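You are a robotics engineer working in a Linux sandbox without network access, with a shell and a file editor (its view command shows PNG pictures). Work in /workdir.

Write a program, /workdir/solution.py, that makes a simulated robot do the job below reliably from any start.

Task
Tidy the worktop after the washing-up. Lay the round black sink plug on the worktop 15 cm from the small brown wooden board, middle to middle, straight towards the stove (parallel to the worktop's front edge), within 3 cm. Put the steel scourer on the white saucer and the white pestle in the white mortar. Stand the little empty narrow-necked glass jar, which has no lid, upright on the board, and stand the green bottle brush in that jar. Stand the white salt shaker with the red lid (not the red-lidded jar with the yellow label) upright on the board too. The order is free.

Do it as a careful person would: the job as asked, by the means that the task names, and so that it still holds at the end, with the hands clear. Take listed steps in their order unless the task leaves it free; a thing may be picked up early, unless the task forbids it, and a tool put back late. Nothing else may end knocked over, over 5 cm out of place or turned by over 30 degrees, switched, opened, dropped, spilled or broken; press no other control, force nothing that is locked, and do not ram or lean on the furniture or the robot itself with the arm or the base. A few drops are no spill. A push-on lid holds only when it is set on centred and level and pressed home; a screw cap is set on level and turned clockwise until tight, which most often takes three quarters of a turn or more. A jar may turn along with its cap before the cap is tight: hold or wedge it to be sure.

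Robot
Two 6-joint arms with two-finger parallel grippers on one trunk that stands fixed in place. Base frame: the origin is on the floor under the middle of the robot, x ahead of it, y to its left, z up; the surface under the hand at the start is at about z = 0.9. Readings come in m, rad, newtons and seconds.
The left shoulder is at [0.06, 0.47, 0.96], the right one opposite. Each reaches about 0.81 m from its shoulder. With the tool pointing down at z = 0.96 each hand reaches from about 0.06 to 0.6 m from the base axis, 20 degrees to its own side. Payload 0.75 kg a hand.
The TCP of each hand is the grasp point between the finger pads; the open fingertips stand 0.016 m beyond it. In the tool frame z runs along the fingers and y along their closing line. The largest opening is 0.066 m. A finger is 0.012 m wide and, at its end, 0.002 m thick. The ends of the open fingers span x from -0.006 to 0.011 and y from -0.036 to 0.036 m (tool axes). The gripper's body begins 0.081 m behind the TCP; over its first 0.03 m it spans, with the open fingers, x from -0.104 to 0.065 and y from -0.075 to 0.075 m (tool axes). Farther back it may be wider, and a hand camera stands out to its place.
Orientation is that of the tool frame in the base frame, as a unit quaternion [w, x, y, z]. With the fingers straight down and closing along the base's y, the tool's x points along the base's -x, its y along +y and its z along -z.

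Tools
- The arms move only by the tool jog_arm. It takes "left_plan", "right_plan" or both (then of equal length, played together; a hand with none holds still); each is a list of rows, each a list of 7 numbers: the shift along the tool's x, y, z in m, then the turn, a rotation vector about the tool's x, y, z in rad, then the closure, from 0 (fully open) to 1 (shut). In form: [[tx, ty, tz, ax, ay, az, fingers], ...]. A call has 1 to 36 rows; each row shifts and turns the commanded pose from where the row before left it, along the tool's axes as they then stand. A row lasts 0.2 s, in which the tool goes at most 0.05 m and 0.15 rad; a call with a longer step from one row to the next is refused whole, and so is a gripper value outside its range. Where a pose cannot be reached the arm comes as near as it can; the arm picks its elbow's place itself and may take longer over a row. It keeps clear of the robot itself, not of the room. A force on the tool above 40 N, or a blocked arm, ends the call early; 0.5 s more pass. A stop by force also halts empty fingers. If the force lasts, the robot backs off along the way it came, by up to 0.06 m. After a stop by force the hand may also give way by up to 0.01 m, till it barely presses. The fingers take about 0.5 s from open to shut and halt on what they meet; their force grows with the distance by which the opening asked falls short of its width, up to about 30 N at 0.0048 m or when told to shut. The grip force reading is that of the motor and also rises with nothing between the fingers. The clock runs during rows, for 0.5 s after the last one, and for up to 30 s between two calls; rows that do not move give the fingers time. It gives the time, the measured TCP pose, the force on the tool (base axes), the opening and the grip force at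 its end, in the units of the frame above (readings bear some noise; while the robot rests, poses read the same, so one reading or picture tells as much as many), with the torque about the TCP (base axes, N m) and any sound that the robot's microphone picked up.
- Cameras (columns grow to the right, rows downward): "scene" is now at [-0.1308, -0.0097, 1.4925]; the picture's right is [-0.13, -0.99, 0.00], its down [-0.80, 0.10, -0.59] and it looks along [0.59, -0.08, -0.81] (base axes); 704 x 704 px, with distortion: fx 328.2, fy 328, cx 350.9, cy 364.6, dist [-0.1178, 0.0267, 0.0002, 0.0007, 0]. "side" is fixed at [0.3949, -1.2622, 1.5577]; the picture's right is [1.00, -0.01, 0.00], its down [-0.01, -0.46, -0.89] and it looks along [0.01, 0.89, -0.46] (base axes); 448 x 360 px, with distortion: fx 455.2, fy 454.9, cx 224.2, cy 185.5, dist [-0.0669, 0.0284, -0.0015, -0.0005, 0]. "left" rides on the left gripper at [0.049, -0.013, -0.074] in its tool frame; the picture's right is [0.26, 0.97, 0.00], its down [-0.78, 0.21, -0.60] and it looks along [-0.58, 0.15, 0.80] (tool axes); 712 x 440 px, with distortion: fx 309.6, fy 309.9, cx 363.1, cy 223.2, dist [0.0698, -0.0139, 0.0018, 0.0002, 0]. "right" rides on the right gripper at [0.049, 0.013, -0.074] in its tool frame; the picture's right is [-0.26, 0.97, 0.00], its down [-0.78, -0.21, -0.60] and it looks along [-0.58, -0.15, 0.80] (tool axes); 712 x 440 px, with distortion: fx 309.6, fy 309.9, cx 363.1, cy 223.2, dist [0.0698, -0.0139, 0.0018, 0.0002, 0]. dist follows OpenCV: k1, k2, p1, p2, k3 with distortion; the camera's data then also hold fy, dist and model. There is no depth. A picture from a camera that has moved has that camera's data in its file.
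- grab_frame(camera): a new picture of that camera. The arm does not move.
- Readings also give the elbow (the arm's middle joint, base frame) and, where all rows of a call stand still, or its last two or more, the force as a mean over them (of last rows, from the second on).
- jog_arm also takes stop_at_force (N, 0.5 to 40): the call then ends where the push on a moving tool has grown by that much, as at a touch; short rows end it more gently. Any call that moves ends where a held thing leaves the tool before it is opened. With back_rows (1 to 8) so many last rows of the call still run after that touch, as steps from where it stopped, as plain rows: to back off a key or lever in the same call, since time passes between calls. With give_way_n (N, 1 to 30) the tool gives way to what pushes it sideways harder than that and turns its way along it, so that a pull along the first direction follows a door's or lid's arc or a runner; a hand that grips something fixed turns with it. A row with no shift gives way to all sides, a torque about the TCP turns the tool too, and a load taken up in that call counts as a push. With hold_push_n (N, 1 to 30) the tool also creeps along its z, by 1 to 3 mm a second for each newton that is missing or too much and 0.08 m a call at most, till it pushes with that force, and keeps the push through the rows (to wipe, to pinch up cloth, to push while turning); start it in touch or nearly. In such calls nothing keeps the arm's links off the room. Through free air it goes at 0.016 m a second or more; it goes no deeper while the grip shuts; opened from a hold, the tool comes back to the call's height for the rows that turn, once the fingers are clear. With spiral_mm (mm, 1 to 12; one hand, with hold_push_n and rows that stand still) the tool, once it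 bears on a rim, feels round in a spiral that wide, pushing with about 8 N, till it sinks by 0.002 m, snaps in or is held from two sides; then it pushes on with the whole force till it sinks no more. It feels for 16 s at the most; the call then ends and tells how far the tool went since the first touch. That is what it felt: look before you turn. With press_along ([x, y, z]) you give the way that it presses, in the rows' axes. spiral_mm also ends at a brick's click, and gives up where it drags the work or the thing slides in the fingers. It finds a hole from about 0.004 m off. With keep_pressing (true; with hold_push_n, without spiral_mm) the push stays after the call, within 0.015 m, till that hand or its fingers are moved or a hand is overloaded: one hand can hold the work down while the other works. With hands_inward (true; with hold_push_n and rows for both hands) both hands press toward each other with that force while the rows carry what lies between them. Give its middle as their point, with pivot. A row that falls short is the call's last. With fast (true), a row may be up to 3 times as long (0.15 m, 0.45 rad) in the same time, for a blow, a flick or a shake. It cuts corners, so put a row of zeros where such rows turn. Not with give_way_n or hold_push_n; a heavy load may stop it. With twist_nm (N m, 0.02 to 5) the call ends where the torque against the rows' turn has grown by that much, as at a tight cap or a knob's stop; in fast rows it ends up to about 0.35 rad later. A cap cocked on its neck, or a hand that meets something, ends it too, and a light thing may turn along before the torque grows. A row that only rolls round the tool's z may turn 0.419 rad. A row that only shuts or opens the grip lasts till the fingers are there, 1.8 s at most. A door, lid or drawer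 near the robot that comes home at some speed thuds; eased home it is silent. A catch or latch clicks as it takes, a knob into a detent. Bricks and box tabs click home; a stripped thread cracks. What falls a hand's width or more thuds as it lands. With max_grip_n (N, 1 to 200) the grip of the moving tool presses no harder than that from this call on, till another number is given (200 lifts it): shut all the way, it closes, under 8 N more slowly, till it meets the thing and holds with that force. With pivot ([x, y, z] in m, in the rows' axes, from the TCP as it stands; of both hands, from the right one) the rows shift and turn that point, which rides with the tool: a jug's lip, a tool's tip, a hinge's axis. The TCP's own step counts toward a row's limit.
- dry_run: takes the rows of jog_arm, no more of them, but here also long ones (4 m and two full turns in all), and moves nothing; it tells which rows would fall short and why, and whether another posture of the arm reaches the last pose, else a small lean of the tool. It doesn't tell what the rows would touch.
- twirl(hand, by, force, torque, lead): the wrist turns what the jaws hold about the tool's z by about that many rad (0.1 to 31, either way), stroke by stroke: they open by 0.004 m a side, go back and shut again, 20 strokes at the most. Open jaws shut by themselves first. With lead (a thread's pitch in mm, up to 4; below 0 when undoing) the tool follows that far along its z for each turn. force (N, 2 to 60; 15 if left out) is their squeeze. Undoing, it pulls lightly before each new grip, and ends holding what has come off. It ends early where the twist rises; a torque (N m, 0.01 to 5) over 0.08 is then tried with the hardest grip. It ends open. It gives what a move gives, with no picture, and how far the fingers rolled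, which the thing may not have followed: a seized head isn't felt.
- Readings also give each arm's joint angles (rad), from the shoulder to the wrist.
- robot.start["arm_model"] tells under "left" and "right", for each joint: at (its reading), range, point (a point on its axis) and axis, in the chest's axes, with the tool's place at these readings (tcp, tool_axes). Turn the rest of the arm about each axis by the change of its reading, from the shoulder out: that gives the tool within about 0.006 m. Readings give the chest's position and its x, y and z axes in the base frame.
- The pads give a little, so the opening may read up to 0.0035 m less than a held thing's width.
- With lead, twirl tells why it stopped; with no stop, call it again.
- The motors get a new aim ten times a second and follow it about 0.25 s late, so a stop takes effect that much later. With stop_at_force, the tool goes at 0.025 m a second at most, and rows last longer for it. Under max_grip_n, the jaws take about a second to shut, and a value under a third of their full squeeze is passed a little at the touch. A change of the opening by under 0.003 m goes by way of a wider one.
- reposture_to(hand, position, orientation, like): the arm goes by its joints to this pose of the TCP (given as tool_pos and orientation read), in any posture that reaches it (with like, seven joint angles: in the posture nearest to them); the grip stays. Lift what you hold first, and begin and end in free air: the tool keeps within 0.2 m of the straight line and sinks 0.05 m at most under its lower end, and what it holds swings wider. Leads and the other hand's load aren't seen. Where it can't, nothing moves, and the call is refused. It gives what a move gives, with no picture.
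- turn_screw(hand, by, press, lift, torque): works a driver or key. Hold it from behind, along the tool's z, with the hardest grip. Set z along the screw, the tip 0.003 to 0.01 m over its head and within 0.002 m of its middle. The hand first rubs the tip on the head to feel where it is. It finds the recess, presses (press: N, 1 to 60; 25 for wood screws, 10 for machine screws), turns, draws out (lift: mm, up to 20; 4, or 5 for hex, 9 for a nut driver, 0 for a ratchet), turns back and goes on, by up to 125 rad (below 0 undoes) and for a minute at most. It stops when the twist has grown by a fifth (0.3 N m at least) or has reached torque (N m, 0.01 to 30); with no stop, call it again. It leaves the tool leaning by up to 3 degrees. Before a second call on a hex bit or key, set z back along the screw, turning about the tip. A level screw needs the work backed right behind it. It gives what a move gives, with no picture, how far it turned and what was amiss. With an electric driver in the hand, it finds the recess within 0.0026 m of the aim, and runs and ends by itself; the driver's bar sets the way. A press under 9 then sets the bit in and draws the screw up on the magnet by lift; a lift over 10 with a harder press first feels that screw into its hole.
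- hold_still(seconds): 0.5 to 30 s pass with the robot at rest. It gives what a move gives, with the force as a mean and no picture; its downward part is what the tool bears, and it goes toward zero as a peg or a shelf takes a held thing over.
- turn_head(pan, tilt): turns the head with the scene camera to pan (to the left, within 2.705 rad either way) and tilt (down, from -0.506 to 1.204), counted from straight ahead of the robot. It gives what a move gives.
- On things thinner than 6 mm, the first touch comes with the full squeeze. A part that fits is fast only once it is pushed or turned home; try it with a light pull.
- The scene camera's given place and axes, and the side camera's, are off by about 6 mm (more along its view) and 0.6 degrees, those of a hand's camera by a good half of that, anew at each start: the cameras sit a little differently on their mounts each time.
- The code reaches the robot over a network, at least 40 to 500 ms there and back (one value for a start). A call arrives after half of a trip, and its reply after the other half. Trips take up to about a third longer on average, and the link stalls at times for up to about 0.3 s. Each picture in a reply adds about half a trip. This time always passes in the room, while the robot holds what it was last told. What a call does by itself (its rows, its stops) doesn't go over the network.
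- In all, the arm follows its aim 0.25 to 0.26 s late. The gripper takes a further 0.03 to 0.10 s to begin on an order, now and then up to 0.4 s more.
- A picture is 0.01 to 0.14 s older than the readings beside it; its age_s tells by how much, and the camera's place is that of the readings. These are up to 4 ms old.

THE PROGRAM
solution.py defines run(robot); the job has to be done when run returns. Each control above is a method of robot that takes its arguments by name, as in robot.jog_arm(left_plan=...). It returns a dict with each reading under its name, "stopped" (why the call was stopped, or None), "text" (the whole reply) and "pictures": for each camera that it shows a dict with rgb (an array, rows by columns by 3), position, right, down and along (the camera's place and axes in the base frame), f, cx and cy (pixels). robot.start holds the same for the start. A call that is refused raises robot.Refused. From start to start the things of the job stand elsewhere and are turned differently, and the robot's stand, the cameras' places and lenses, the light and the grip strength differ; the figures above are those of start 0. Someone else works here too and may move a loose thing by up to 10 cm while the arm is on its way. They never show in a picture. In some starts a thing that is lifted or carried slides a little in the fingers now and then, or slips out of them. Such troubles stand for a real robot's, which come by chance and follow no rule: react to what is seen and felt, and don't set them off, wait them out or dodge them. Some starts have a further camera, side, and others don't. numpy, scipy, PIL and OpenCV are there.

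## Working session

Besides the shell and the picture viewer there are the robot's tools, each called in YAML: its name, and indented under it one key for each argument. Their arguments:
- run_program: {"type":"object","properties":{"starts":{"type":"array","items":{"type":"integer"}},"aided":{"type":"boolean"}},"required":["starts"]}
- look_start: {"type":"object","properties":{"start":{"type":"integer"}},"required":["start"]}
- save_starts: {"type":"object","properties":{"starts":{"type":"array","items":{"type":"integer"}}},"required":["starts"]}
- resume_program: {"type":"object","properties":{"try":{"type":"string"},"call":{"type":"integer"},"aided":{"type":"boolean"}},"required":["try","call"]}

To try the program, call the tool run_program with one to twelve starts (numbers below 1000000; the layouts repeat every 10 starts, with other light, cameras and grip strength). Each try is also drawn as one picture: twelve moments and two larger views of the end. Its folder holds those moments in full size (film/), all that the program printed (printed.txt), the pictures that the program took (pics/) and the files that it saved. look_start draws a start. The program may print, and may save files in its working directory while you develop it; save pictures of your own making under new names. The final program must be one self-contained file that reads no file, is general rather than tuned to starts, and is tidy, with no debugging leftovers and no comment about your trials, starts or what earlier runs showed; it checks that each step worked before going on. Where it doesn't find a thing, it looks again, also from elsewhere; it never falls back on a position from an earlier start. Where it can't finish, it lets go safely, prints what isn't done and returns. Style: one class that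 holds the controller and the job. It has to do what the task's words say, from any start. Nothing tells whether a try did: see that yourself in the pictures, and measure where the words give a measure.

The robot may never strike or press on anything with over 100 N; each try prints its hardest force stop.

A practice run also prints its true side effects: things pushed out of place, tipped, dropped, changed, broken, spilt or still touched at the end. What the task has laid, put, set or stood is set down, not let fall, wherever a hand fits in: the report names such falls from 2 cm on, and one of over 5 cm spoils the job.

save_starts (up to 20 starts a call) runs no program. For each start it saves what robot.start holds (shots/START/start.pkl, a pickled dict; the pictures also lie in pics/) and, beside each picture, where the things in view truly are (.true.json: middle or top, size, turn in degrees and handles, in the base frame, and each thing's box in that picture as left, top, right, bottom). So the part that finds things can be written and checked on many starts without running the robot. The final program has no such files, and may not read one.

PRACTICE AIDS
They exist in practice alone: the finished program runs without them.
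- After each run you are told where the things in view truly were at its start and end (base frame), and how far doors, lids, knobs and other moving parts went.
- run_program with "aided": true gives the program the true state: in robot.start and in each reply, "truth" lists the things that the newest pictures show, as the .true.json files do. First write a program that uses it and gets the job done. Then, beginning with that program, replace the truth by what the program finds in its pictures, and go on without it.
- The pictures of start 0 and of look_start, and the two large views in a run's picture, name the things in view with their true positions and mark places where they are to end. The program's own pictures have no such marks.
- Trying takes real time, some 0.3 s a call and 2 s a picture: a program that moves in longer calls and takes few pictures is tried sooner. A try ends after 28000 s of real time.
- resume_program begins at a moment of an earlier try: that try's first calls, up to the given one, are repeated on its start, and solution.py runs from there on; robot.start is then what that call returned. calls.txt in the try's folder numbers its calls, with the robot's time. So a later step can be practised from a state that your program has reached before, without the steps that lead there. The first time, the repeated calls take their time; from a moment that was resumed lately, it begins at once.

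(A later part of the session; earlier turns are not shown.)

run_program:
  starts: [200,202,207,2003,2000,1004,3003,2006,1007,4001]
  aided: true

```text
start 200: the program ran to its end; ended at 543 s after 362 calls; force stops 0; side effects: none; picture: runs/015_start200/film.png
truly, at the start (base frame, m): sink plug middle [0.306, 0.024, 0.912], turned -10.0 degrees; worktop beside the sink top [0.39, -0.07, 0.9], turned -90.0 degrees; steel scourer middle [0.462, -0.029, 0.915], turned 158.0 degrees; saucer middle [0.361, 0.176, 0.91], turned -157.0 degrees; pestle middle [0.594, -0.138, 0.962], turned -110.0 degrees; mortar middle [0.567, 0.239, 0.933], turned 128.0 degrees; bottle brush jar middle [0.645, -0.201, 0.946], turned -115.0 degrees; small wooden board middle [0.398, -0.204, 0.906], turned -90.0 degrees; bottle brush middle [0.339, -0.44, 0.907], turned 0.0 degrees; soap bottle top [0.645, -0.201, 0.905], turned -115.0 degrees; salt shaker middle [0.595, -0.079, 0.956], turned -88.0 degrees; salt shaker lid middle [0.595, -0.079, 1.004], turned -88.0 degrees; kettle lid middle [0.475, -0.539, 1.143], turned to -0.0 degrees (shut 0.0, open 82.0); electric kettle middle [0.457, -0.562, 1.036], turned -128.0 degrees; garlic jar lid middle [0.713, -0.087, 1.014], turned -92.0 degrees
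truly, at the end (base frame, m): sink plug middle [0.395, -0.348, 0.912], turned -53.0 degrees; worktop beside the sink top [0.39, -0.07, 0.9], turned -90.0 degrees; steel scourer middle [0.357, 0.177, 0.92], turned 163.0 degrees; saucer middle [0.361, 0.176, 0.91], turned -157.0 degrees; pestle middle [0.564, 0.225, 0.974], turned -83.0 degrees; mortar middle [0.567, 0.239, 0.933], turned 128.0 degrees; bottle brush jar middle [0.368, -0.203, 0.958], turned -100.0 degrees; small wooden board middle [0.399, -0.203, 0.906], turned -90.0 degrees; bottle brush middle [0.363, -0.2, 1.011], turned 123.0 degrees; soap bottle top [0.368, -0.203, 0.917], turned -100.0 degrees; salt shaker middle [0.446, -0.203, 0.968], turned -90.0 degrees; kettle lid middle [0.475, -0.539, 1.143], turned to -0.0 degrees (shut 0.0, open 82.0); electric kettle middle [0.457, -0.562, 1.036], turned -128.0 degrees; kettle switch middle [0.408, -0.624, 0.938], turned to -0.0 degrees (shut 0.0, open 14.0); salt shaker lid middle [0.446, -0.203, 1.016], turned -90.0 degrees; kettle base middle [0.478, -0.535, 0.911], turned -128.0 degrees
truly, parts that move: kettle lid turns from 0 (shut) to 82 (open) degrees: -0 at the start, -0 to -0 on the way, -0 at the end; kettle switch turns from 0 (shut) to 14 (open) degrees: -0 at the start, -0 to -0 on the way, -0 at the end
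The worktop is tidy.

start 202: the program ran to its end; ended at 418 s after 324 calls; force stops 0; side effects: none; picture: runs/015_start202/film.png
truly, at the start (base frame, m): sink plug middle [0.269, 0.161, 0.912], turned 92.0 degrees; worktop beside the sink top [0.39, 0.03, 0.9], turned -90.0 degrees; steel scourer middle [0.442, 0.136, 0.915], turned 43.0 degrees; saucer middle [0.358, 0.355, 0.91], turned 169.0 degrees; pestle middle [0.521, 0.162, 0.962], turned 147.0 degrees; mortar middle [0.563, 0.303, 0.933], turned -83.0 degrees; bottle brush jar middle [0.515, 0.027, 0.946], turned 152.0 degrees; small wooden board middle [0.337, -0.038, 0.906], turned -90.0 degrees; bottle brush middle [0.339, -0.34, 0.907], turned 0.0 degrees; soap bottle top [0.515, 0.027, 0.905], turned 152.0 degrees; salt shaker middle [0.63, 0.014, 0.956], turned -105.0 degrees; salt shaker lid middle [0.63, 0.014, 1.004], turned -105.0 degrees; kettle lid middle [0.475, -0.439, 1.143], turned to -0.0 degrees (shut 0.0, open 82.0); electric kettle middle [0.457, -0.462, 1.036], turned -128.0 degrees; mixed herbs jar lid middle [0.739, 0.172, 1.024], turned -116.0 degrees
truly, at the end (base frame, m): sink plug middle [0.336, -0.181, 0.912], turned 65.0 degrees; worktop beside the sink top [0.39, 0.03, 0.9], turned -90.0 degrees; steel scourer middle [0.34, 0.35, 0.919], turned 41.0 degrees; saucer middle [0.356, 0.353, 0.91], turned 167.0 degrees; pestle middle [0.566, 0.295, 0.974], turned 162.0 degrees; mortar middle [0.563, 0.303, 0.933], turned -83.0 degrees; bottle brush jar middle [0.297, -0.055, 0.958], turned 135.0 degrees; small wooden board middle [0.337, -0.038, 0.906], turned -90.0 degrees; bottle brush middle [0.293, -0.058, 1.012], turned 137.0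 degrees; soap bottle top [0.297, -0.055, 0.917], turned 135.0 degrees; salt shaker middle [0.375, -0.018, 0.968], turned -157.0 degrees; kettle lid middle [0.475, -0.439, 1.143], turned to -0.0 degrees (shut 0.0, open 82.0); electric kettle middle [0.457, -0.462, 1.036], turned -128.0 degrees; kettle switch middle [0.408, -0.524, 0.938], turned to -0.0 degrees (shut 0.0, open 14.0); big saucepan lid middle [0.398, -0.624, 0.926], turned 91.0 degrees; kettle base middle [0.478, -0.435, 0.911], turned -128.0 degrees
truly, parts that move: kettle lid turns from 0 (shut) to 82 (open) degrees: -0 at the start, -0 to -0 on the way, -0 at the end; kettle switch turns from 0 (shut) to 14 (open) degrees: -0 at the start, -0 to -0 on the way, -0 at the end
Setback: the shaker is not where it was.
The worktop is tidy.

start 207: the program ran to its end; ended at 400 s after 306 calls; force stops 0; side effects: none; picture: runs/015_start207/film.png
truly, at the start (base frame, m): sink plug middle [0.37, 0.2, 0.912], turned -90.0 degrees; worktop beside the sink top [0.44, 0.13, 0.9], turned -90.0 degrees; steel scourer middle [0.482, 0.201, 0.915], turned 94.0 degrees; saucer middle [0.368, 0.423, 0.91], turned -164.0 degrees; pestle middle [0.577, 0.13, 0.962], turned -65.0 degrees; mortar middle [0.615, 0.322, 0.933], turned 56.0 degrees; bottle brush jar middle [0.541, -0.019, 0.946], turned -87.0 degrees; small wooden board middle [0.404, 0.04, 0.906], turned -90.0 degrees; bottle brush middle [0.389, -0.24, 0.907], turned 0.0 degrees; soap bottle top [0.541, -0.019, 0.905], turned -87.0 degrees; salt shaker middle [0.696, 0.149, 0.956], turned 89.0 degrees; kettle lid middle [0.525, -0.339, 1.143], turned to -0.0 degrees (shut 0.0, open 82.0); electric kettle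 middle [0.507, -0.362, 1.036], turned -128.0 degrees; kettle base middle [0.528, -0.335, 0.911], turned -128.0 degrees; kettle switch middle [0.458, -0.424, 0.938], turned to -0.0 degrees (shut 0.0, open 14.0)
truly, at the end (base frame, m): sink plug middle [0.411, -0.112, 0.912], turned -118.0 degrees; worktop beside the sink top [0.44, 0.13, 0.9], turned -90.0 degrees; steel scourer middle [0.365, 0.426, 0.92], turned 126.0 degrees; saucer middle [0.365, 0.426, 0.91], turned -162.0 degrees; pestle middle [0.602, 0.327, 0.954], turned -60.0 degrees; mortar middle [0.615, 0.322, 0.933], turned 57.0 degrees; bottle brush jar middle [0.363, 0.044, 0.958], turned -71.0 degrees; small wooden board middle [0.404, 0.04, 0.906], turned -90.0 degrees; bottle brush middle [0.361, 0.038, 1.012], turned 138.0 degrees; soap bottle top [0.363, 0.044, 0.917], turned -71.0 degrees; salt shaker middle [0.443, 0.053, 0.968], turned 58.0 degrees; kettle lid middle [0.525, -0.339, 1.143], turned to -0.0 degrees (shut 0.0, open 82.0); big saucepan lid middle [0.448, -0.524, 0.926], turned 91.0 degrees; kettle switch middle [0.458, -0.424, 0.938], turned to -0.0 degrees (shut 0.0, open 14.0); electric kettle middle [0.507, -0.362, 1.036], turned -128.0 degrees; kettle base middle [0.528, -0.335, 0.911], turned -128.0 degrees
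truly, parts that move: kettle lid turns from 0 (shut) to 82 (open) degrees: -0 at the start, -0 to -0 on the way, -0 at the end; kettle switch turns from 0 (shut) to 14 (open) degrees: -0 at the start, -0 to -0 on the way, -0 at the end; browning dial turns from 0 (shut) to 270 (open) degrees: 0 at the start, 0 to 0 on the way, 0 at the end
The worktop is tidy.

start 2003: the program ran to its end; ended at 569 s after 405 calls; force stops 0; side effects: none; picture: runs/015_start2003/film.png
truly, at the start (base frame, m): sink plug middle [0.353, 0.221, 0.912], turned -104.0 degrees; worktop beside the sink top [0.44, 0.18, 0.9], turned -90.0 degrees; steel scourer middle [0.465, 0.223, 0.915], turned -158.0 degrees; saucer middle [0.42, 0.472, 0.91], turned -177.0 degrees; pestle middle [0.551, 0.215, 0.962], turned -13.0 degrees; mortar middle [0.639, 0.422, 0.933], turned -46.0 degrees; bottle brush jar middle [0.659, 0.175, 0.946], turned 6.0 degrees; small wooden board middle [0.442, 0.103, 0.906], turned -90.0 degrees; bottle brush middle [0.389, -0.19, 0.907], turned 0.0 degrees; soap bottle top [0.659, 0.175, 0.905], turned 6.0 degrees; salt shaker middle [0.743, 0.234, 0.956], turned 93.0 degrees; big saucepan lid middle [0.448, -0.474, 0.926], turned 91.0 degrees; kettle lid middle [0.525, -0.289, 1.143], turned to -0.0 degrees (shut 0.0, open 82.0); kettle switch middle [0.458, -0.374, 0.938], turned to -0.0 degrees (shut 0.0, open 14.0); electric kettle middle [0.507, -0.312, 1.036], turned -128.0 degrees; browning dial middle [0.61, -0.428, 0.952], turned to 0.0 degrees (shut 0.0, open 270.0)
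truly, at the end (base frame, m): sink plug middle [0.434, -0.049, 0.912], turned -118.0 degrees; worktop beside the sink top [0.44, 0.18, 0.9], turned -90.0 degrees; steel scourer middle [0.399, 0.476, 0.92], turned 39.0 degrees; saucer middle [0.414, 0.479, 0.91], turned -177.0 degrees; pestle middle [0.652, 0.421, 0.974], turned 10.0 degrees; mortar middle [0.639, 0.422, 0.933], turned -46.0 degrees; bottle brush jar middle [0.397, 0.117, 0.958], turned -4.0 degrees; small wooden board middle [0.442, 0.103, 0.906], turned -90.0 degrees; bottle brush middle [0.391, 0.115, 1.011], turned 135.0 degrees; soap bottle top [0.397, 0.117, 0.917], turned -4.0 degrees; salt shaker middle [0.476, 0.086, 0.968], turned 92.0 degrees; kettle lid middle [0.525, -0.289, 1.143], turned to -0.0 degrees (shut 0.0, open 82.0); big saucepan lid middle [0.448, -0.474, 0.926], turned 91.0 degrees; kettle switch middle [0.458, -0.374, 0.938], turned to -0.0 degrees (shut 0.0, open 14.0); electric kettle middle [0.507, -0.312, 1.036], turned -128.0 degrees; browning dial middle [0.61, -0.428, 0.952], turned to 0.0 degrees (shut 0.0, open 270.0)
truly, parts that move: kettle lid turns from 0 (shut) to 82 (open) degrees: -0 at the start, -0 to -0 on the way, -0 at the end; kettle switch turns from 0 (shut) to 14 (open) degrees: -0 at the start, -0 to -0 on the way, -0 at the end; browning dial turns from 0 (shut) to 270 (open) degrees: 0 at the start, 0 to 0 on the way, 0 at the end
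Setback: the plug is not where it was.
Setback: the board has been moved.
Setback: the board has been moved.
Setback: the jar is not where it was.
Setback: the brush is not where it was.
Setback: the left arm did not arrive (stopped in row 4 (left hand): the held thing left the tool; the commanded pose is now the measured one).
Setback: the pestle is not where it was.
The worktop is tidy.

start 2000: the program ran to its end; ended at 537 s after 372 calls; force stops 0; side effects: none; picture: runs/015_start2000/film.png
truly, at the start (base frame, m): sink plug middle [0.306, 0.024, 0.912], turned -10.0 degrees; worktop beside the sink top [0.39, -0.07, 0.9], turned -90.0 degrees; steel scourer middle [0.462, -0.029, 0.915], turned 158.0 degrees; saucer middle [0.361, 0.176, 0.91], turned -157.0 degrees; pestle middle [0.594, -0.138, 0.962], turned -110.0 degrees; mortar middle [0.567, 0.239, 0.933], turned 128.0 degrees; bottle brush jar middle [0.645, -0.201, 0.946], turned -115.0 degrees; small wooden board middle [0.398, -0.204, 0.906], turned -90.0 degrees; bottle brush middle [0.339, -0.44, 0.907], turned 0.0 degrees; soap bottle top [0.645, -0.201, 0.905], turned -115.0 degrees; salt shaker middle [0.595, -0.079, 0.956], turned -88.0 degrees; salt shaker lid middle [0.595, -0.079, 1.004], turned -88.0 degrees; kettle lid middle [0.475, -0.539, 1.143], turned to -0.0 degrees (shut 0.0, open 82.0); electric kettle middle [0.457, -0.562, 1.036], turned -128.0 degrees; pint glass middle [0.505, 0.575, 0.804], turned -90.0 degrees; garlic jar lid middle [0.713, -0.087, 1.014], turned -92.0 degrees
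truly, at the end (base frame, m): sink plug middle [0.394, -0.347, 0.912], turned -53.0 degrees; worktop beside the sink top [0.39, -0.07, 0.9], turned -90.0 degrees; steel scourer middle [0.358, 0.18, 0.92], turned 165.0 degrees; saucer middle [0.359, 0.178, 0.91], turned -154.0 degrees; pestle middle [0.553, 0.244, 0.954], turned -92.0 degrees; mortar middle [0.567, 0.239, 0.933], turned 128.0 degrees; bottle brush jar middle [0.363, -0.203, 0.958], turned -99.0 degrees; small wooden board middle [0.399, -0.203, 0.906], turned -90.0 degrees; bottle brush middle [0.357, -0.203, 1.012], turned 97.0 degrees; soap bottle top [0.363, -0.203, 0.917], turned -99.0 degrees; salt shaker middle [0.451, -0.216, 0.968], turned -91.0 degrees; kettle lid middle [0.475, -0.539, 1.143], turned to -0.0 degrees (shut 0.0, open 82.0); electric kettle middle [0.457, -0.562, 1.036], turned -128.0 degrees; kettle switch middle [0.408, -0.624, 0.938], turned to -0.0 degrees (shut 0.0, open 14.0); salt shaker lid middle [0.451, -0.216, 1.016], turned -91.0 degrees; kettle base middle [0.478, -0.535, 0.911], turned -128.0 degrees
truly, parts that move: kettle lid turns from 0 (shut) to 82 (open) degrees: -0 at the start, -0 to -0 on the way, -0 at the end; kettle switch turns from 0 (shut) to 14 (open) degrees: -0 at the start, -0 to -0 on the way, -0 at the end
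Setback: the scourer is not where it was.
Setback: the plug is not where it was.
Setback: the pestle is not where it was.
Setback: the shaker is not where it was.
Setback: the board has been moved.
The worktop is tidy.

start 1004: the program ran to its end; ended at 540 s after 319 calls; force stops 5, the hardest at 40 N; side effects: bottle brush was dropped, not set down; picture: runs/015_start1004/film.png
truly, at the start (base frame, m): sink plug middle [0.38, -0.033, 0.912], turned 0.0 degrees; worktop beside the sink top [0.44, -0.12, 0.9], turned -90.0 degrees; steel scourer middle [0.478, 0.049, 0.915], turned -89.0 degrees; saucer middle [0.378, 0.175, 0.91], turned -86.0 degrees; pestle middle [0.467, -0.076, 0.962], turned -168.0 degrees; mortar middle [0.665, 0.226, 0.933], turned -38.0 degrees; bottle brush jar middle [0.598, -0.124, 0.946], turned -78.0 degrees; small wooden board middle [0.413, -0.184, 0.906], turned -90.0 degrees; bottle brush middle [0.389, -0.49, 0.907], turned 0.0 degrees; soap bottle top [0.598, -0.124, 0.905], turned -78.0 degrees; salt shaker middle [0.681, -0.103, 0.956], turned -120.0 degrees; salt shaker lid middle [0.681, -0.103, 1.004], turned -120.0 degrees; kettle lid middle [0.525, -0.589, 1.143], turned to -0.0 degrees (shut 0.0, open 82.0)
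truly, at the end (base frame, m): sink plug middle [0.414, -0.321, 0.912], turned -33.0 degrees; worktop beside the sink top [0.44, -0.12, 0.9], turned -90.0 degrees; steel scourer middle [0.69, 0.076, 0.914], turned -108.0 degrees; saucer middle [0.378, 0.175, 0.91], turned -86.0 degrees; pestle middle [0.668, 0.217, 0.974], turned -136.0 degrees; mortar middle [0.665, 0.226, 0.933], turned -38.0 degrees; bottle brush jar middle [0.36, -0.165, 0.958], turned -79.0 degrees; small wooden board middle [0.412, -0.184, 0.906], turned -90.0 degrees; bottle brush middle [0.376, -0.222, 0.918], turned -63.0 degrees; soap bottle top [0.36, -0.165, 0.917], turned -79.0 degrees; salt shaker middle [0.37, -0.006, 0.956], turned -129.0 degrees; kettle lid middle [0.525, -0.589, 1.143], turned to -0.0 degrees (shut 0.0, open 82.0); electric kettle middle [0.507, -0.612, 1.036], turned -128.0 degrees; kettle switch middle [0.458, -0.674, 0.938], turned to -0.0 degrees (shut 0.0, open 14.0); kettle base middle [0.528, -0.585, 0.911], turned -128.0 degrees; big saucepan lid middle [0.448, -0.774, 0.926], turned 91.0 degrees
truly, parts that move: kettle lid turns from 0 (shut) to 82 (open) degrees: -0 at the start, -0 to -0 on the way, -0 at the end; kettle switch turns from 0 (shut) to 14 (open) degrees: -0 at the start, -0 to -0 on the way, -0 at the end
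Setback: let fall for practice.
Setback: let fall for practice.
Setback: the jar is not where it was.
Setback: the shaker is not where it was.
Setback: the shaker is not where it was.
Setback: the right arm did not arrive (stopped in row 3 (right hand): the force on the tool passed its limit at 40 N (the readings are from after the stop); the commanded pose is now the measured one).
Setback: the right arm did not arrive (stopped in row 3 (right hand): the force on the tool passed its limit at 40 N (the readings are from after the stop); the commanded pose is now the measured one).
Setback: the right arm did not arrive (stopped in row 3 (right hand): the force on the tool passed its limit at 40 N (the readings are from after the stop); the commanded pose is now the measured one).
Setback: the right arm did not arrive (stopped in row 3 (right hand): the force on the tool passed its limit at 40 N (the readings are from after the stop); the commanded pose is now the measured one).
Setback: the right arm did not arrive (stopped in row 3 (right hand): the force on the tool passed its limit at 40 N (the readings are from after the stop); the commanded pose is now the measured one).
Setback: let fall for practice.
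Not done: scourer, shaker, brush.

start 3003: the program ran to its end; ended at 434 s after 286 calls; force stops 0; side effects: soap bottle tipped; small board was pushed out of place; soap bottle was dropped, not set down; picture: runs/015_start3003/film.png
truly, at the start (base frame, m): sink plug middle [0.353, 0.221, 0.912], turned -104.0 degrees; worktop beside the sink top [0.44, 0.18, 0.9], turned -90.0 degrees; steel scourer middle [0.465, 0.223, 0.915], turned -158.0 degrees; saucer middle [0.42, 0.472, 0.91], turned -177.0 degrees; pestle middle [0.551, 0.215, 0.962], turned -13.0 degrees; mortar middle [0.639, 0.422, 0.933], turned -46.0 degrees; bottle brush jar middle [0.659, 0.175, 0.946], turned 6.0 degrees; small wooden board middle [0.442, 0.103, 0.906], turned -90.0 degrees; bottle brush middle [0.389, -0.19, 0.907], turned 0.0 degrees; soap bottle top [0.659, 0.175, 0.905], turned 6.0 degrees; salt shaker middle [0.743, 0.234, 0.956], turned 93.0 degrees; big saucepan lid middle [0.448, -0.474, 0.926], turned 91.0 degrees; kettle lid middle [0.525, -0.289, 1.143], turned to -0.0 degrees (shut 0.0, open 82.0); kettle switch middle [0.458, -0.374, 0.938], turned to -0.0 degrees (shut 0.0, open 14.0); electric kettle middle [0.507, -0.312, 1.036], turned -128.0 degrees; browning dial middle [0.61, -0.428, 0.952], turned to 0.0 degrees (shut 0.0, open 270.0)
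truly, at the end (base frame, m): sink plug middle [0.447, -0.05, 0.912], turned -122.0 degrees; worktop beside the sink top [0.44, 0.18, 0.9], turned -90.0 degrees; steel scourer middle [0.408, 0.471, 0.92], turned -122.0 degrees; saucer middle [0.417, 0.476, 0.91], turned -176.0 degrees; pestle middle [0.655, 0.418, 0.974], turned 10.0 degrees; mortar middle [0.639, 0.422, 0.933], turned -46.0 degrees; bottle brush jar middle [0.547, 0.167, 0.921], turned -111.0 degrees; small wooden board middle [0.391, 0.073, 0.906], turned -87.0 degrees; bottle brush middle [0.389, -0.19, 0.907], turned 0.0 degrees; soap bottle top [0.586, 0.152, 0.921], turned -111.0 degrees; salt shaker middle [0.446, 0.063, 0.968], turned -115.0 degrees; kettle lid middle [0.525, -0.289, 1.143], turned to -0.0 degrees (shut 0.0, open 82.0); big saucepan lid middle [0.448, -0.474, 0.926], turned 91.0 degrees; kettle switch middle [0.458, -0.374, 0.938], turned to -0.0 degrees (shut 0.0, open 14.0); electric kettle middle [0.507, -0.312, 1.036], turned -128.0 degrees; browning dial middle [0.61, -0.428, 0.952], turned to 0.0 degrees (shut 0.0, open 270.0)
truly, parts that move: kettle lid turns from 0 (shut) to 82 (open) degrees: -0 at the start, -0 to -0 on the way, -0 at the end; kettle switch turns from 0 (shut) to 14 (open) degrees: -0 at the start, -0 to -0 on the way, -0 at the end; browning dial turns from 0 (shut) to 270 (open) degrees: 0 at the start, 0 to 0 on the way, 0 at the end
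Setback: let fall for practice.
Setback: the board has been moved.
Setback: let fall for practice.
Not done: plug, jar, brush.

start 2006: the program ran to its end; ended at 543 s after 379 calls; force stops 1, the hardest at 40 N; side effects: none; picture: runs/015_start2006/film.png
truly, at the start (base frame, m): sink plug middle [0.371, 0.159, 0.912], turned 116.0 degrees; worktop beside the sink top [0.39, 0.03, 0.9], turned -90.0 degrees; steel scourer middle [0.4, 0.072, 0.915], turned 157.0 degrees; saucer middle [0.386, 0.341, 0.91], turned 174.0 degrees; pestle middle [0.505, 0.073, 0.962], turned -68.0 degrees; mortar middle [0.602, 0.281, 0.933], turned -33.0 degrees; bottle brush jar middle [0.568, -0.116, 0.946], turned 41.0 degrees; small wooden board middle [0.408, -0.079, 0.906], turned -90.0 degrees; bottle brush middle [0.339, -0.34, 0.907], turned 0.0 degrees; soap bottle top [0.568, -0.116, 0.905], turned 41.0 degrees; salt shaker middle [0.645, 0.093, 0.956], turned 9.0 degrees; kettle lid middle [0.475, -0.439, 1.143], turned to -0.0 degrees (shut 0.0, open 82.0); salt shaker lid middle [0.645, 0.093, 1.004], turned 9.0 degrees; electric kettle middle [0.457, -0.462, 1.036], turned -128.0 degrees
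truly, at the end (base frame, m): sink plug middle [0.415, -0.229, 0.912], turned 86.0 degrees; worktop beside the sink top [0.39, 0.03, 0.9], turned -90.0 degrees; steel scourer middle [0.377, 0.335, 0.92], turned -159.0 degrees; saucer middle [0.384, 0.339, 0.91], turned 173.0 degrees; pestle middle [0.602, 0.273, 0.974], turned -42.0 degrees; mortar middle [0.602, 0.281, 0.933], turned -33.0 degrees; bottle brush jar middle [0.367, -0.076, 0.958], turned 36.0 degrees; small wooden board middle [0.407, -0.079, 0.906], turned -90.0 degrees; bottle brush middle [0.366, -0.082, 1.011], turned 130.0 degrees; soap bottle top [0.367, -0.076, 0.917], turned 36.0 degrees; salt shaker middle [0.449, -0.07, 0.968], turned -36.0 degrees; kettle lid middle [0.475, -0.439, 1.143], turned to -0.0 degrees (shut 0.0, open 82.0); electric kettle middle [0.457, -0.462, 1.036], turned -128.0 degrees; kettle switch middle [0.408, -0.524, 0.938], turned to -0.0 degrees (shut 0.0, open 14.0); big saucepan lid middle [0.398, -0.624, 0.926], turned 91.0 degrees; kettle base middle [0.478, -0.435, 0.911], turned -128.0 degrees
truly, parts that move: kettle lid turns from 0 (shut) to 82 (open) degrees: -0 at the start, -0 to -0 on the way, -0 at the end; kettle switch turns from 0 (shut) to 14 (open) degrees: -0 at the start, -0 to -0 on the way, -0 at the end; browning dial turns from 0 (shut) to 270 (open) degrees: 0 at the start, 0 to 0 on the way, 0 at the end
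Setback: the scourer is not where it was.
Setback: the scourer is not where it was.
Setback: the scourer is not where it was.
Setback: the fingers missed the scourer.
Setback: the right arm did not arrive (stopped in row 3 (right hand): the force on the tool passed its limit at 40 N (the readings are from after the stop); the commanded pose is now the measured one).
Setback: the shaker is not where it was.
Setback: the jar is not where it was.
Setback: the brush is not where it was.
Setback: there is no clear way for the right arm.
The worktop is tidy.

start 1007: the program ran to its end; ended at 630 s after 330 calls; force stops 0; side effects: soap bottle tipped; soap bottle was dropped, not set down; picture: runs/015_start1007/film.png
truly, at the start (base frame, m): sink plug middle [0.37, 0.2, 0.912], turned -90.0 degrees; worktop beside the sink top [0.44, 0.13, 0.9], turned -90.0 degrees; steel scourer middle [0.482, 0.201, 0.915], turned 94.0 degrees; saucer middle [0.368, 0.423, 0.91], turned -164.0 degrees; pestle middle [0.577, 0.13, 0.962], turned -65.0 degrees; mortar middle [0.615, 0.322, 0.933], turned 57.0 degrees; bottle brush jar middle [0.541, -0.019, 0.946], turned -86.0 degrees; small wooden board middle [0.404, 0.04, 0.906], turned -90.0 degrees; bottle brush middle [0.389, -0.24, 0.907], turned 0.0 degrees; soap bottle top [0.541, -0.019, 0.905], turned -86.0 degrees; salt shaker middle [0.696, 0.149, 0.956], turned 89.0 degrees; kettle lid middle [0.525, -0.339, 1.143], turned to -0.0 degrees (shut 0.0, open 82.0); big saucepan lid middle [0.448, -0.524, 0.926], turned 91.0 degrees; kettle switch middle [0.458, -0.424, 0.938], turned to -0.0 degrees (shut 0.0, open 14.0); electric kettle middle [0.507, -0.362, 1.036], turned -128.0 degrees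; kettle base middle [0.528, -0.335, 0.911], turned -128.0 degrees
truly, at the end (base frame, m): sink plug middle [0.406, -0.106, 0.912], turned -142.0 degrees; worktop beside the sink top [0.44, 0.13, 0.9], turned -90.0 degrees; steel scourer middle [0.369, 0.425, 0.92], turned 122.0 degrees; saucer middle [0.365, 0.426, 0.91], turned -162.0 degrees; pestle middle [0.614, 0.321, 0.974], turned -48.0 degrees; mortar middle [0.615, 0.322, 0.933], turned 56.0 degrees; bottle brush jar middle [0.512, -0.113, 0.921], turned -12.0 degrees; small wooden board middle [0.404, 0.04, 0.906], turned -90.0 degrees; bottle brush middle [0.377, -0.27, 0.907], turned 11.0 degrees; soap bottle top [0.52, -0.073, 0.921], turned -12.0 degrees; salt shaker middle [0.45, 0.05, 0.968], turned 68.0 degrees; kettle lid middle [0.525, -0.339, 1.143], turned to -0.0 degrees (shut 0.0, open 82.0); big saucepan lid middle [0.448, -0.524, 0.926], turned 91.0 degrees; kettle switch middle [0.458, -0.424, 0.938], turned to -0.0 degrees (shut 0.0, open 14.0); electric kettle middle [0.507, -0.362, 1.036], turned -128.0 degrees; kettle base middle [0.528, -0.335, 0.911], turned -128.0 degrees
truly, parts that move: kettle lid turns from 0 (shut) to 82 (open) degrees: -0 at the start, -0 to -0 on the way, -0 at the end; kettle switch turns from 0 (shut) to 14 (open) degrees: -0 at the start, -0 to -0 on the way, -0 at the end
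Setback: let fall for practice.
Setback: the jar is not where it was.
Setback: let fall for practice.
Not done: jar, brush.

start 4001: the program ran to its end; ended at 575 s after 345 calls; force stops 0; side effects: none; picture: runs/015_start4001/film.png
truly, at the start (base frame, m): sink plug middle [0.308, 0.097, 0.912], turned -31.0 degrees; worktop beside the sink top [0.39, 0.03, 0.9], turned -90.0 degrees; steel scourer middle [0.425, 0.099, 0.915], turned 157.0 degrees; saucer middle [0.346, 0.289, 0.91], turned -43.0 degrees; pestle middle [0.532, 0.221, 0.962], turned 48.0 degrees; mortar middle [0.554, 0.373, 0.933], turned -146.0 degrees; bottle brush jar middle [0.636, 0.105, 0.946], turned 82.0 degrees; small wooden board middle [0.399, -0.079, 0.906], turned -90.0 degrees; bottle brush middle [0.339, -0.34, 0.907], turned 0.0 degrees; soap bottle top [0.636, 0.105, 0.905], turned 82.0 degrees; salt shaker middle [0.541, 0.1, 0.956], turned -80.0 degrees; salt shaker lid middle [0.541, 0.1, 1.004], turned -80.0 degrees; kettle lid middle [0.475, -0.439, 1.143], turned to -0.0 degrees (shut 0.0, open 82.0); electric kettle middle [0.457, -0.462, 1.036], turned -128.0 degrees
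truly, at the end (base frame, m): sink plug middle [0.405, -0.224, 0.912], turned -63.0 degrees; worktop beside the sink top [0.39, 0.03, 0.9], turned -90.0 degrees; steel scourer middle [0.339, 0.292, 0.92], turned 163.0 degrees; saucer middle [0.344, 0.296, 0.91], turned -45.0 degrees; pestle middle [0.544, 0.383, 0.974], turned 65.0 degrees; mortar middle [0.554, 0.373, 0.933], turned -146.0 degrees; bottle brush jar middle [0.356, -0.073, 0.958], turned 51.0 degrees; small wooden board middle [0.398, -0.078, 0.906], turned -90.0 degrees; bottle brush middle [0.352, -0.077, 1.012], turned 150.0 degrees; soap bottle top [0.356, -0.073, 0.917], turned 51.0 degrees; salt shaker middle [0.44, -0.074, 0.968], turned -105.0 degrees; kettle lid middle [0.475, -0.439, 1.143], turned to -0.0 degrees (shut 0.0, open 82.0); electric kettle middle [0.457, -0.462, 1.036], turned -128.0 degrees; kettle switch middle [0.408, -0.524, 0.938], turned to -0.0 degrees (shut 0.0, open 14.0); big saucepan lid middle [0.398, -0.624, 0.926], turned 91.0 degrees; kettle base middle [0.478, -0.435, 0.911], turned -128.0 degrees
truly, parts that move: kettle lid turns from 0 (shut) to 82 (open) degrees: -0 at the start, -0 to -0 on the way, -0 at the end; kettle switch turns from 0 (shut) to 14 (open) degrees: -0 at the start, -0 to -0 on the way, -0 at the end; browning dial turns from 0 (shut) to 270 (open) degrees: 0 at the start, 0 to 0 on the way, 0 at the end
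Setback: the scourer is not where it was.
Setback: the saucer has been moved.
Setback: the board has been moved.
Setback: the pestle is not where it was.
Setback: the pestle is not where it was.
Setback: the shaker is not where it was.
Setback: the brush is not where it was.
The worktop is tidy.
```

```bash
cd /workdir && ls && ls runs | tail -20 && wc -l src/*.py && cat solution.py && cat dev/build.py
```

```text
dev
pics
runs
shots
solution.py
src
start0
tmp
013_start3006
013_start3008
014_start200
014_start201
014_start202
014_start203
014_start204
014_start205
014_start206
014_start207
015_start1004
015_start1007
015_start200
015_start2000
015_start2003
015_start2006
015_start202
015_start207
015_start3003
015_start4001
  139 src/a_head.py
  322 src/b_motion.py
  279 src/c_vision.py
  200 src/c_wfind.py
   47 src/c_xcalib.py
  161 src/d_plan.py
  334 src/e_job.py
 1482 total
import sys; sys.path.insert(0,'/workdir/dev')
from aided import run
import glob,sys,types
def text(): return ''.join(open(f).read() for f in sorted(glob.glob('/workdir/src/*.py')))
def load():
    m=types.ModuleType('built'); exec(compile(text(),'built.py','exec'),m.__dict__); return m
if __name__=='__main__': open(sys.argv[1],'w').write(text())
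```

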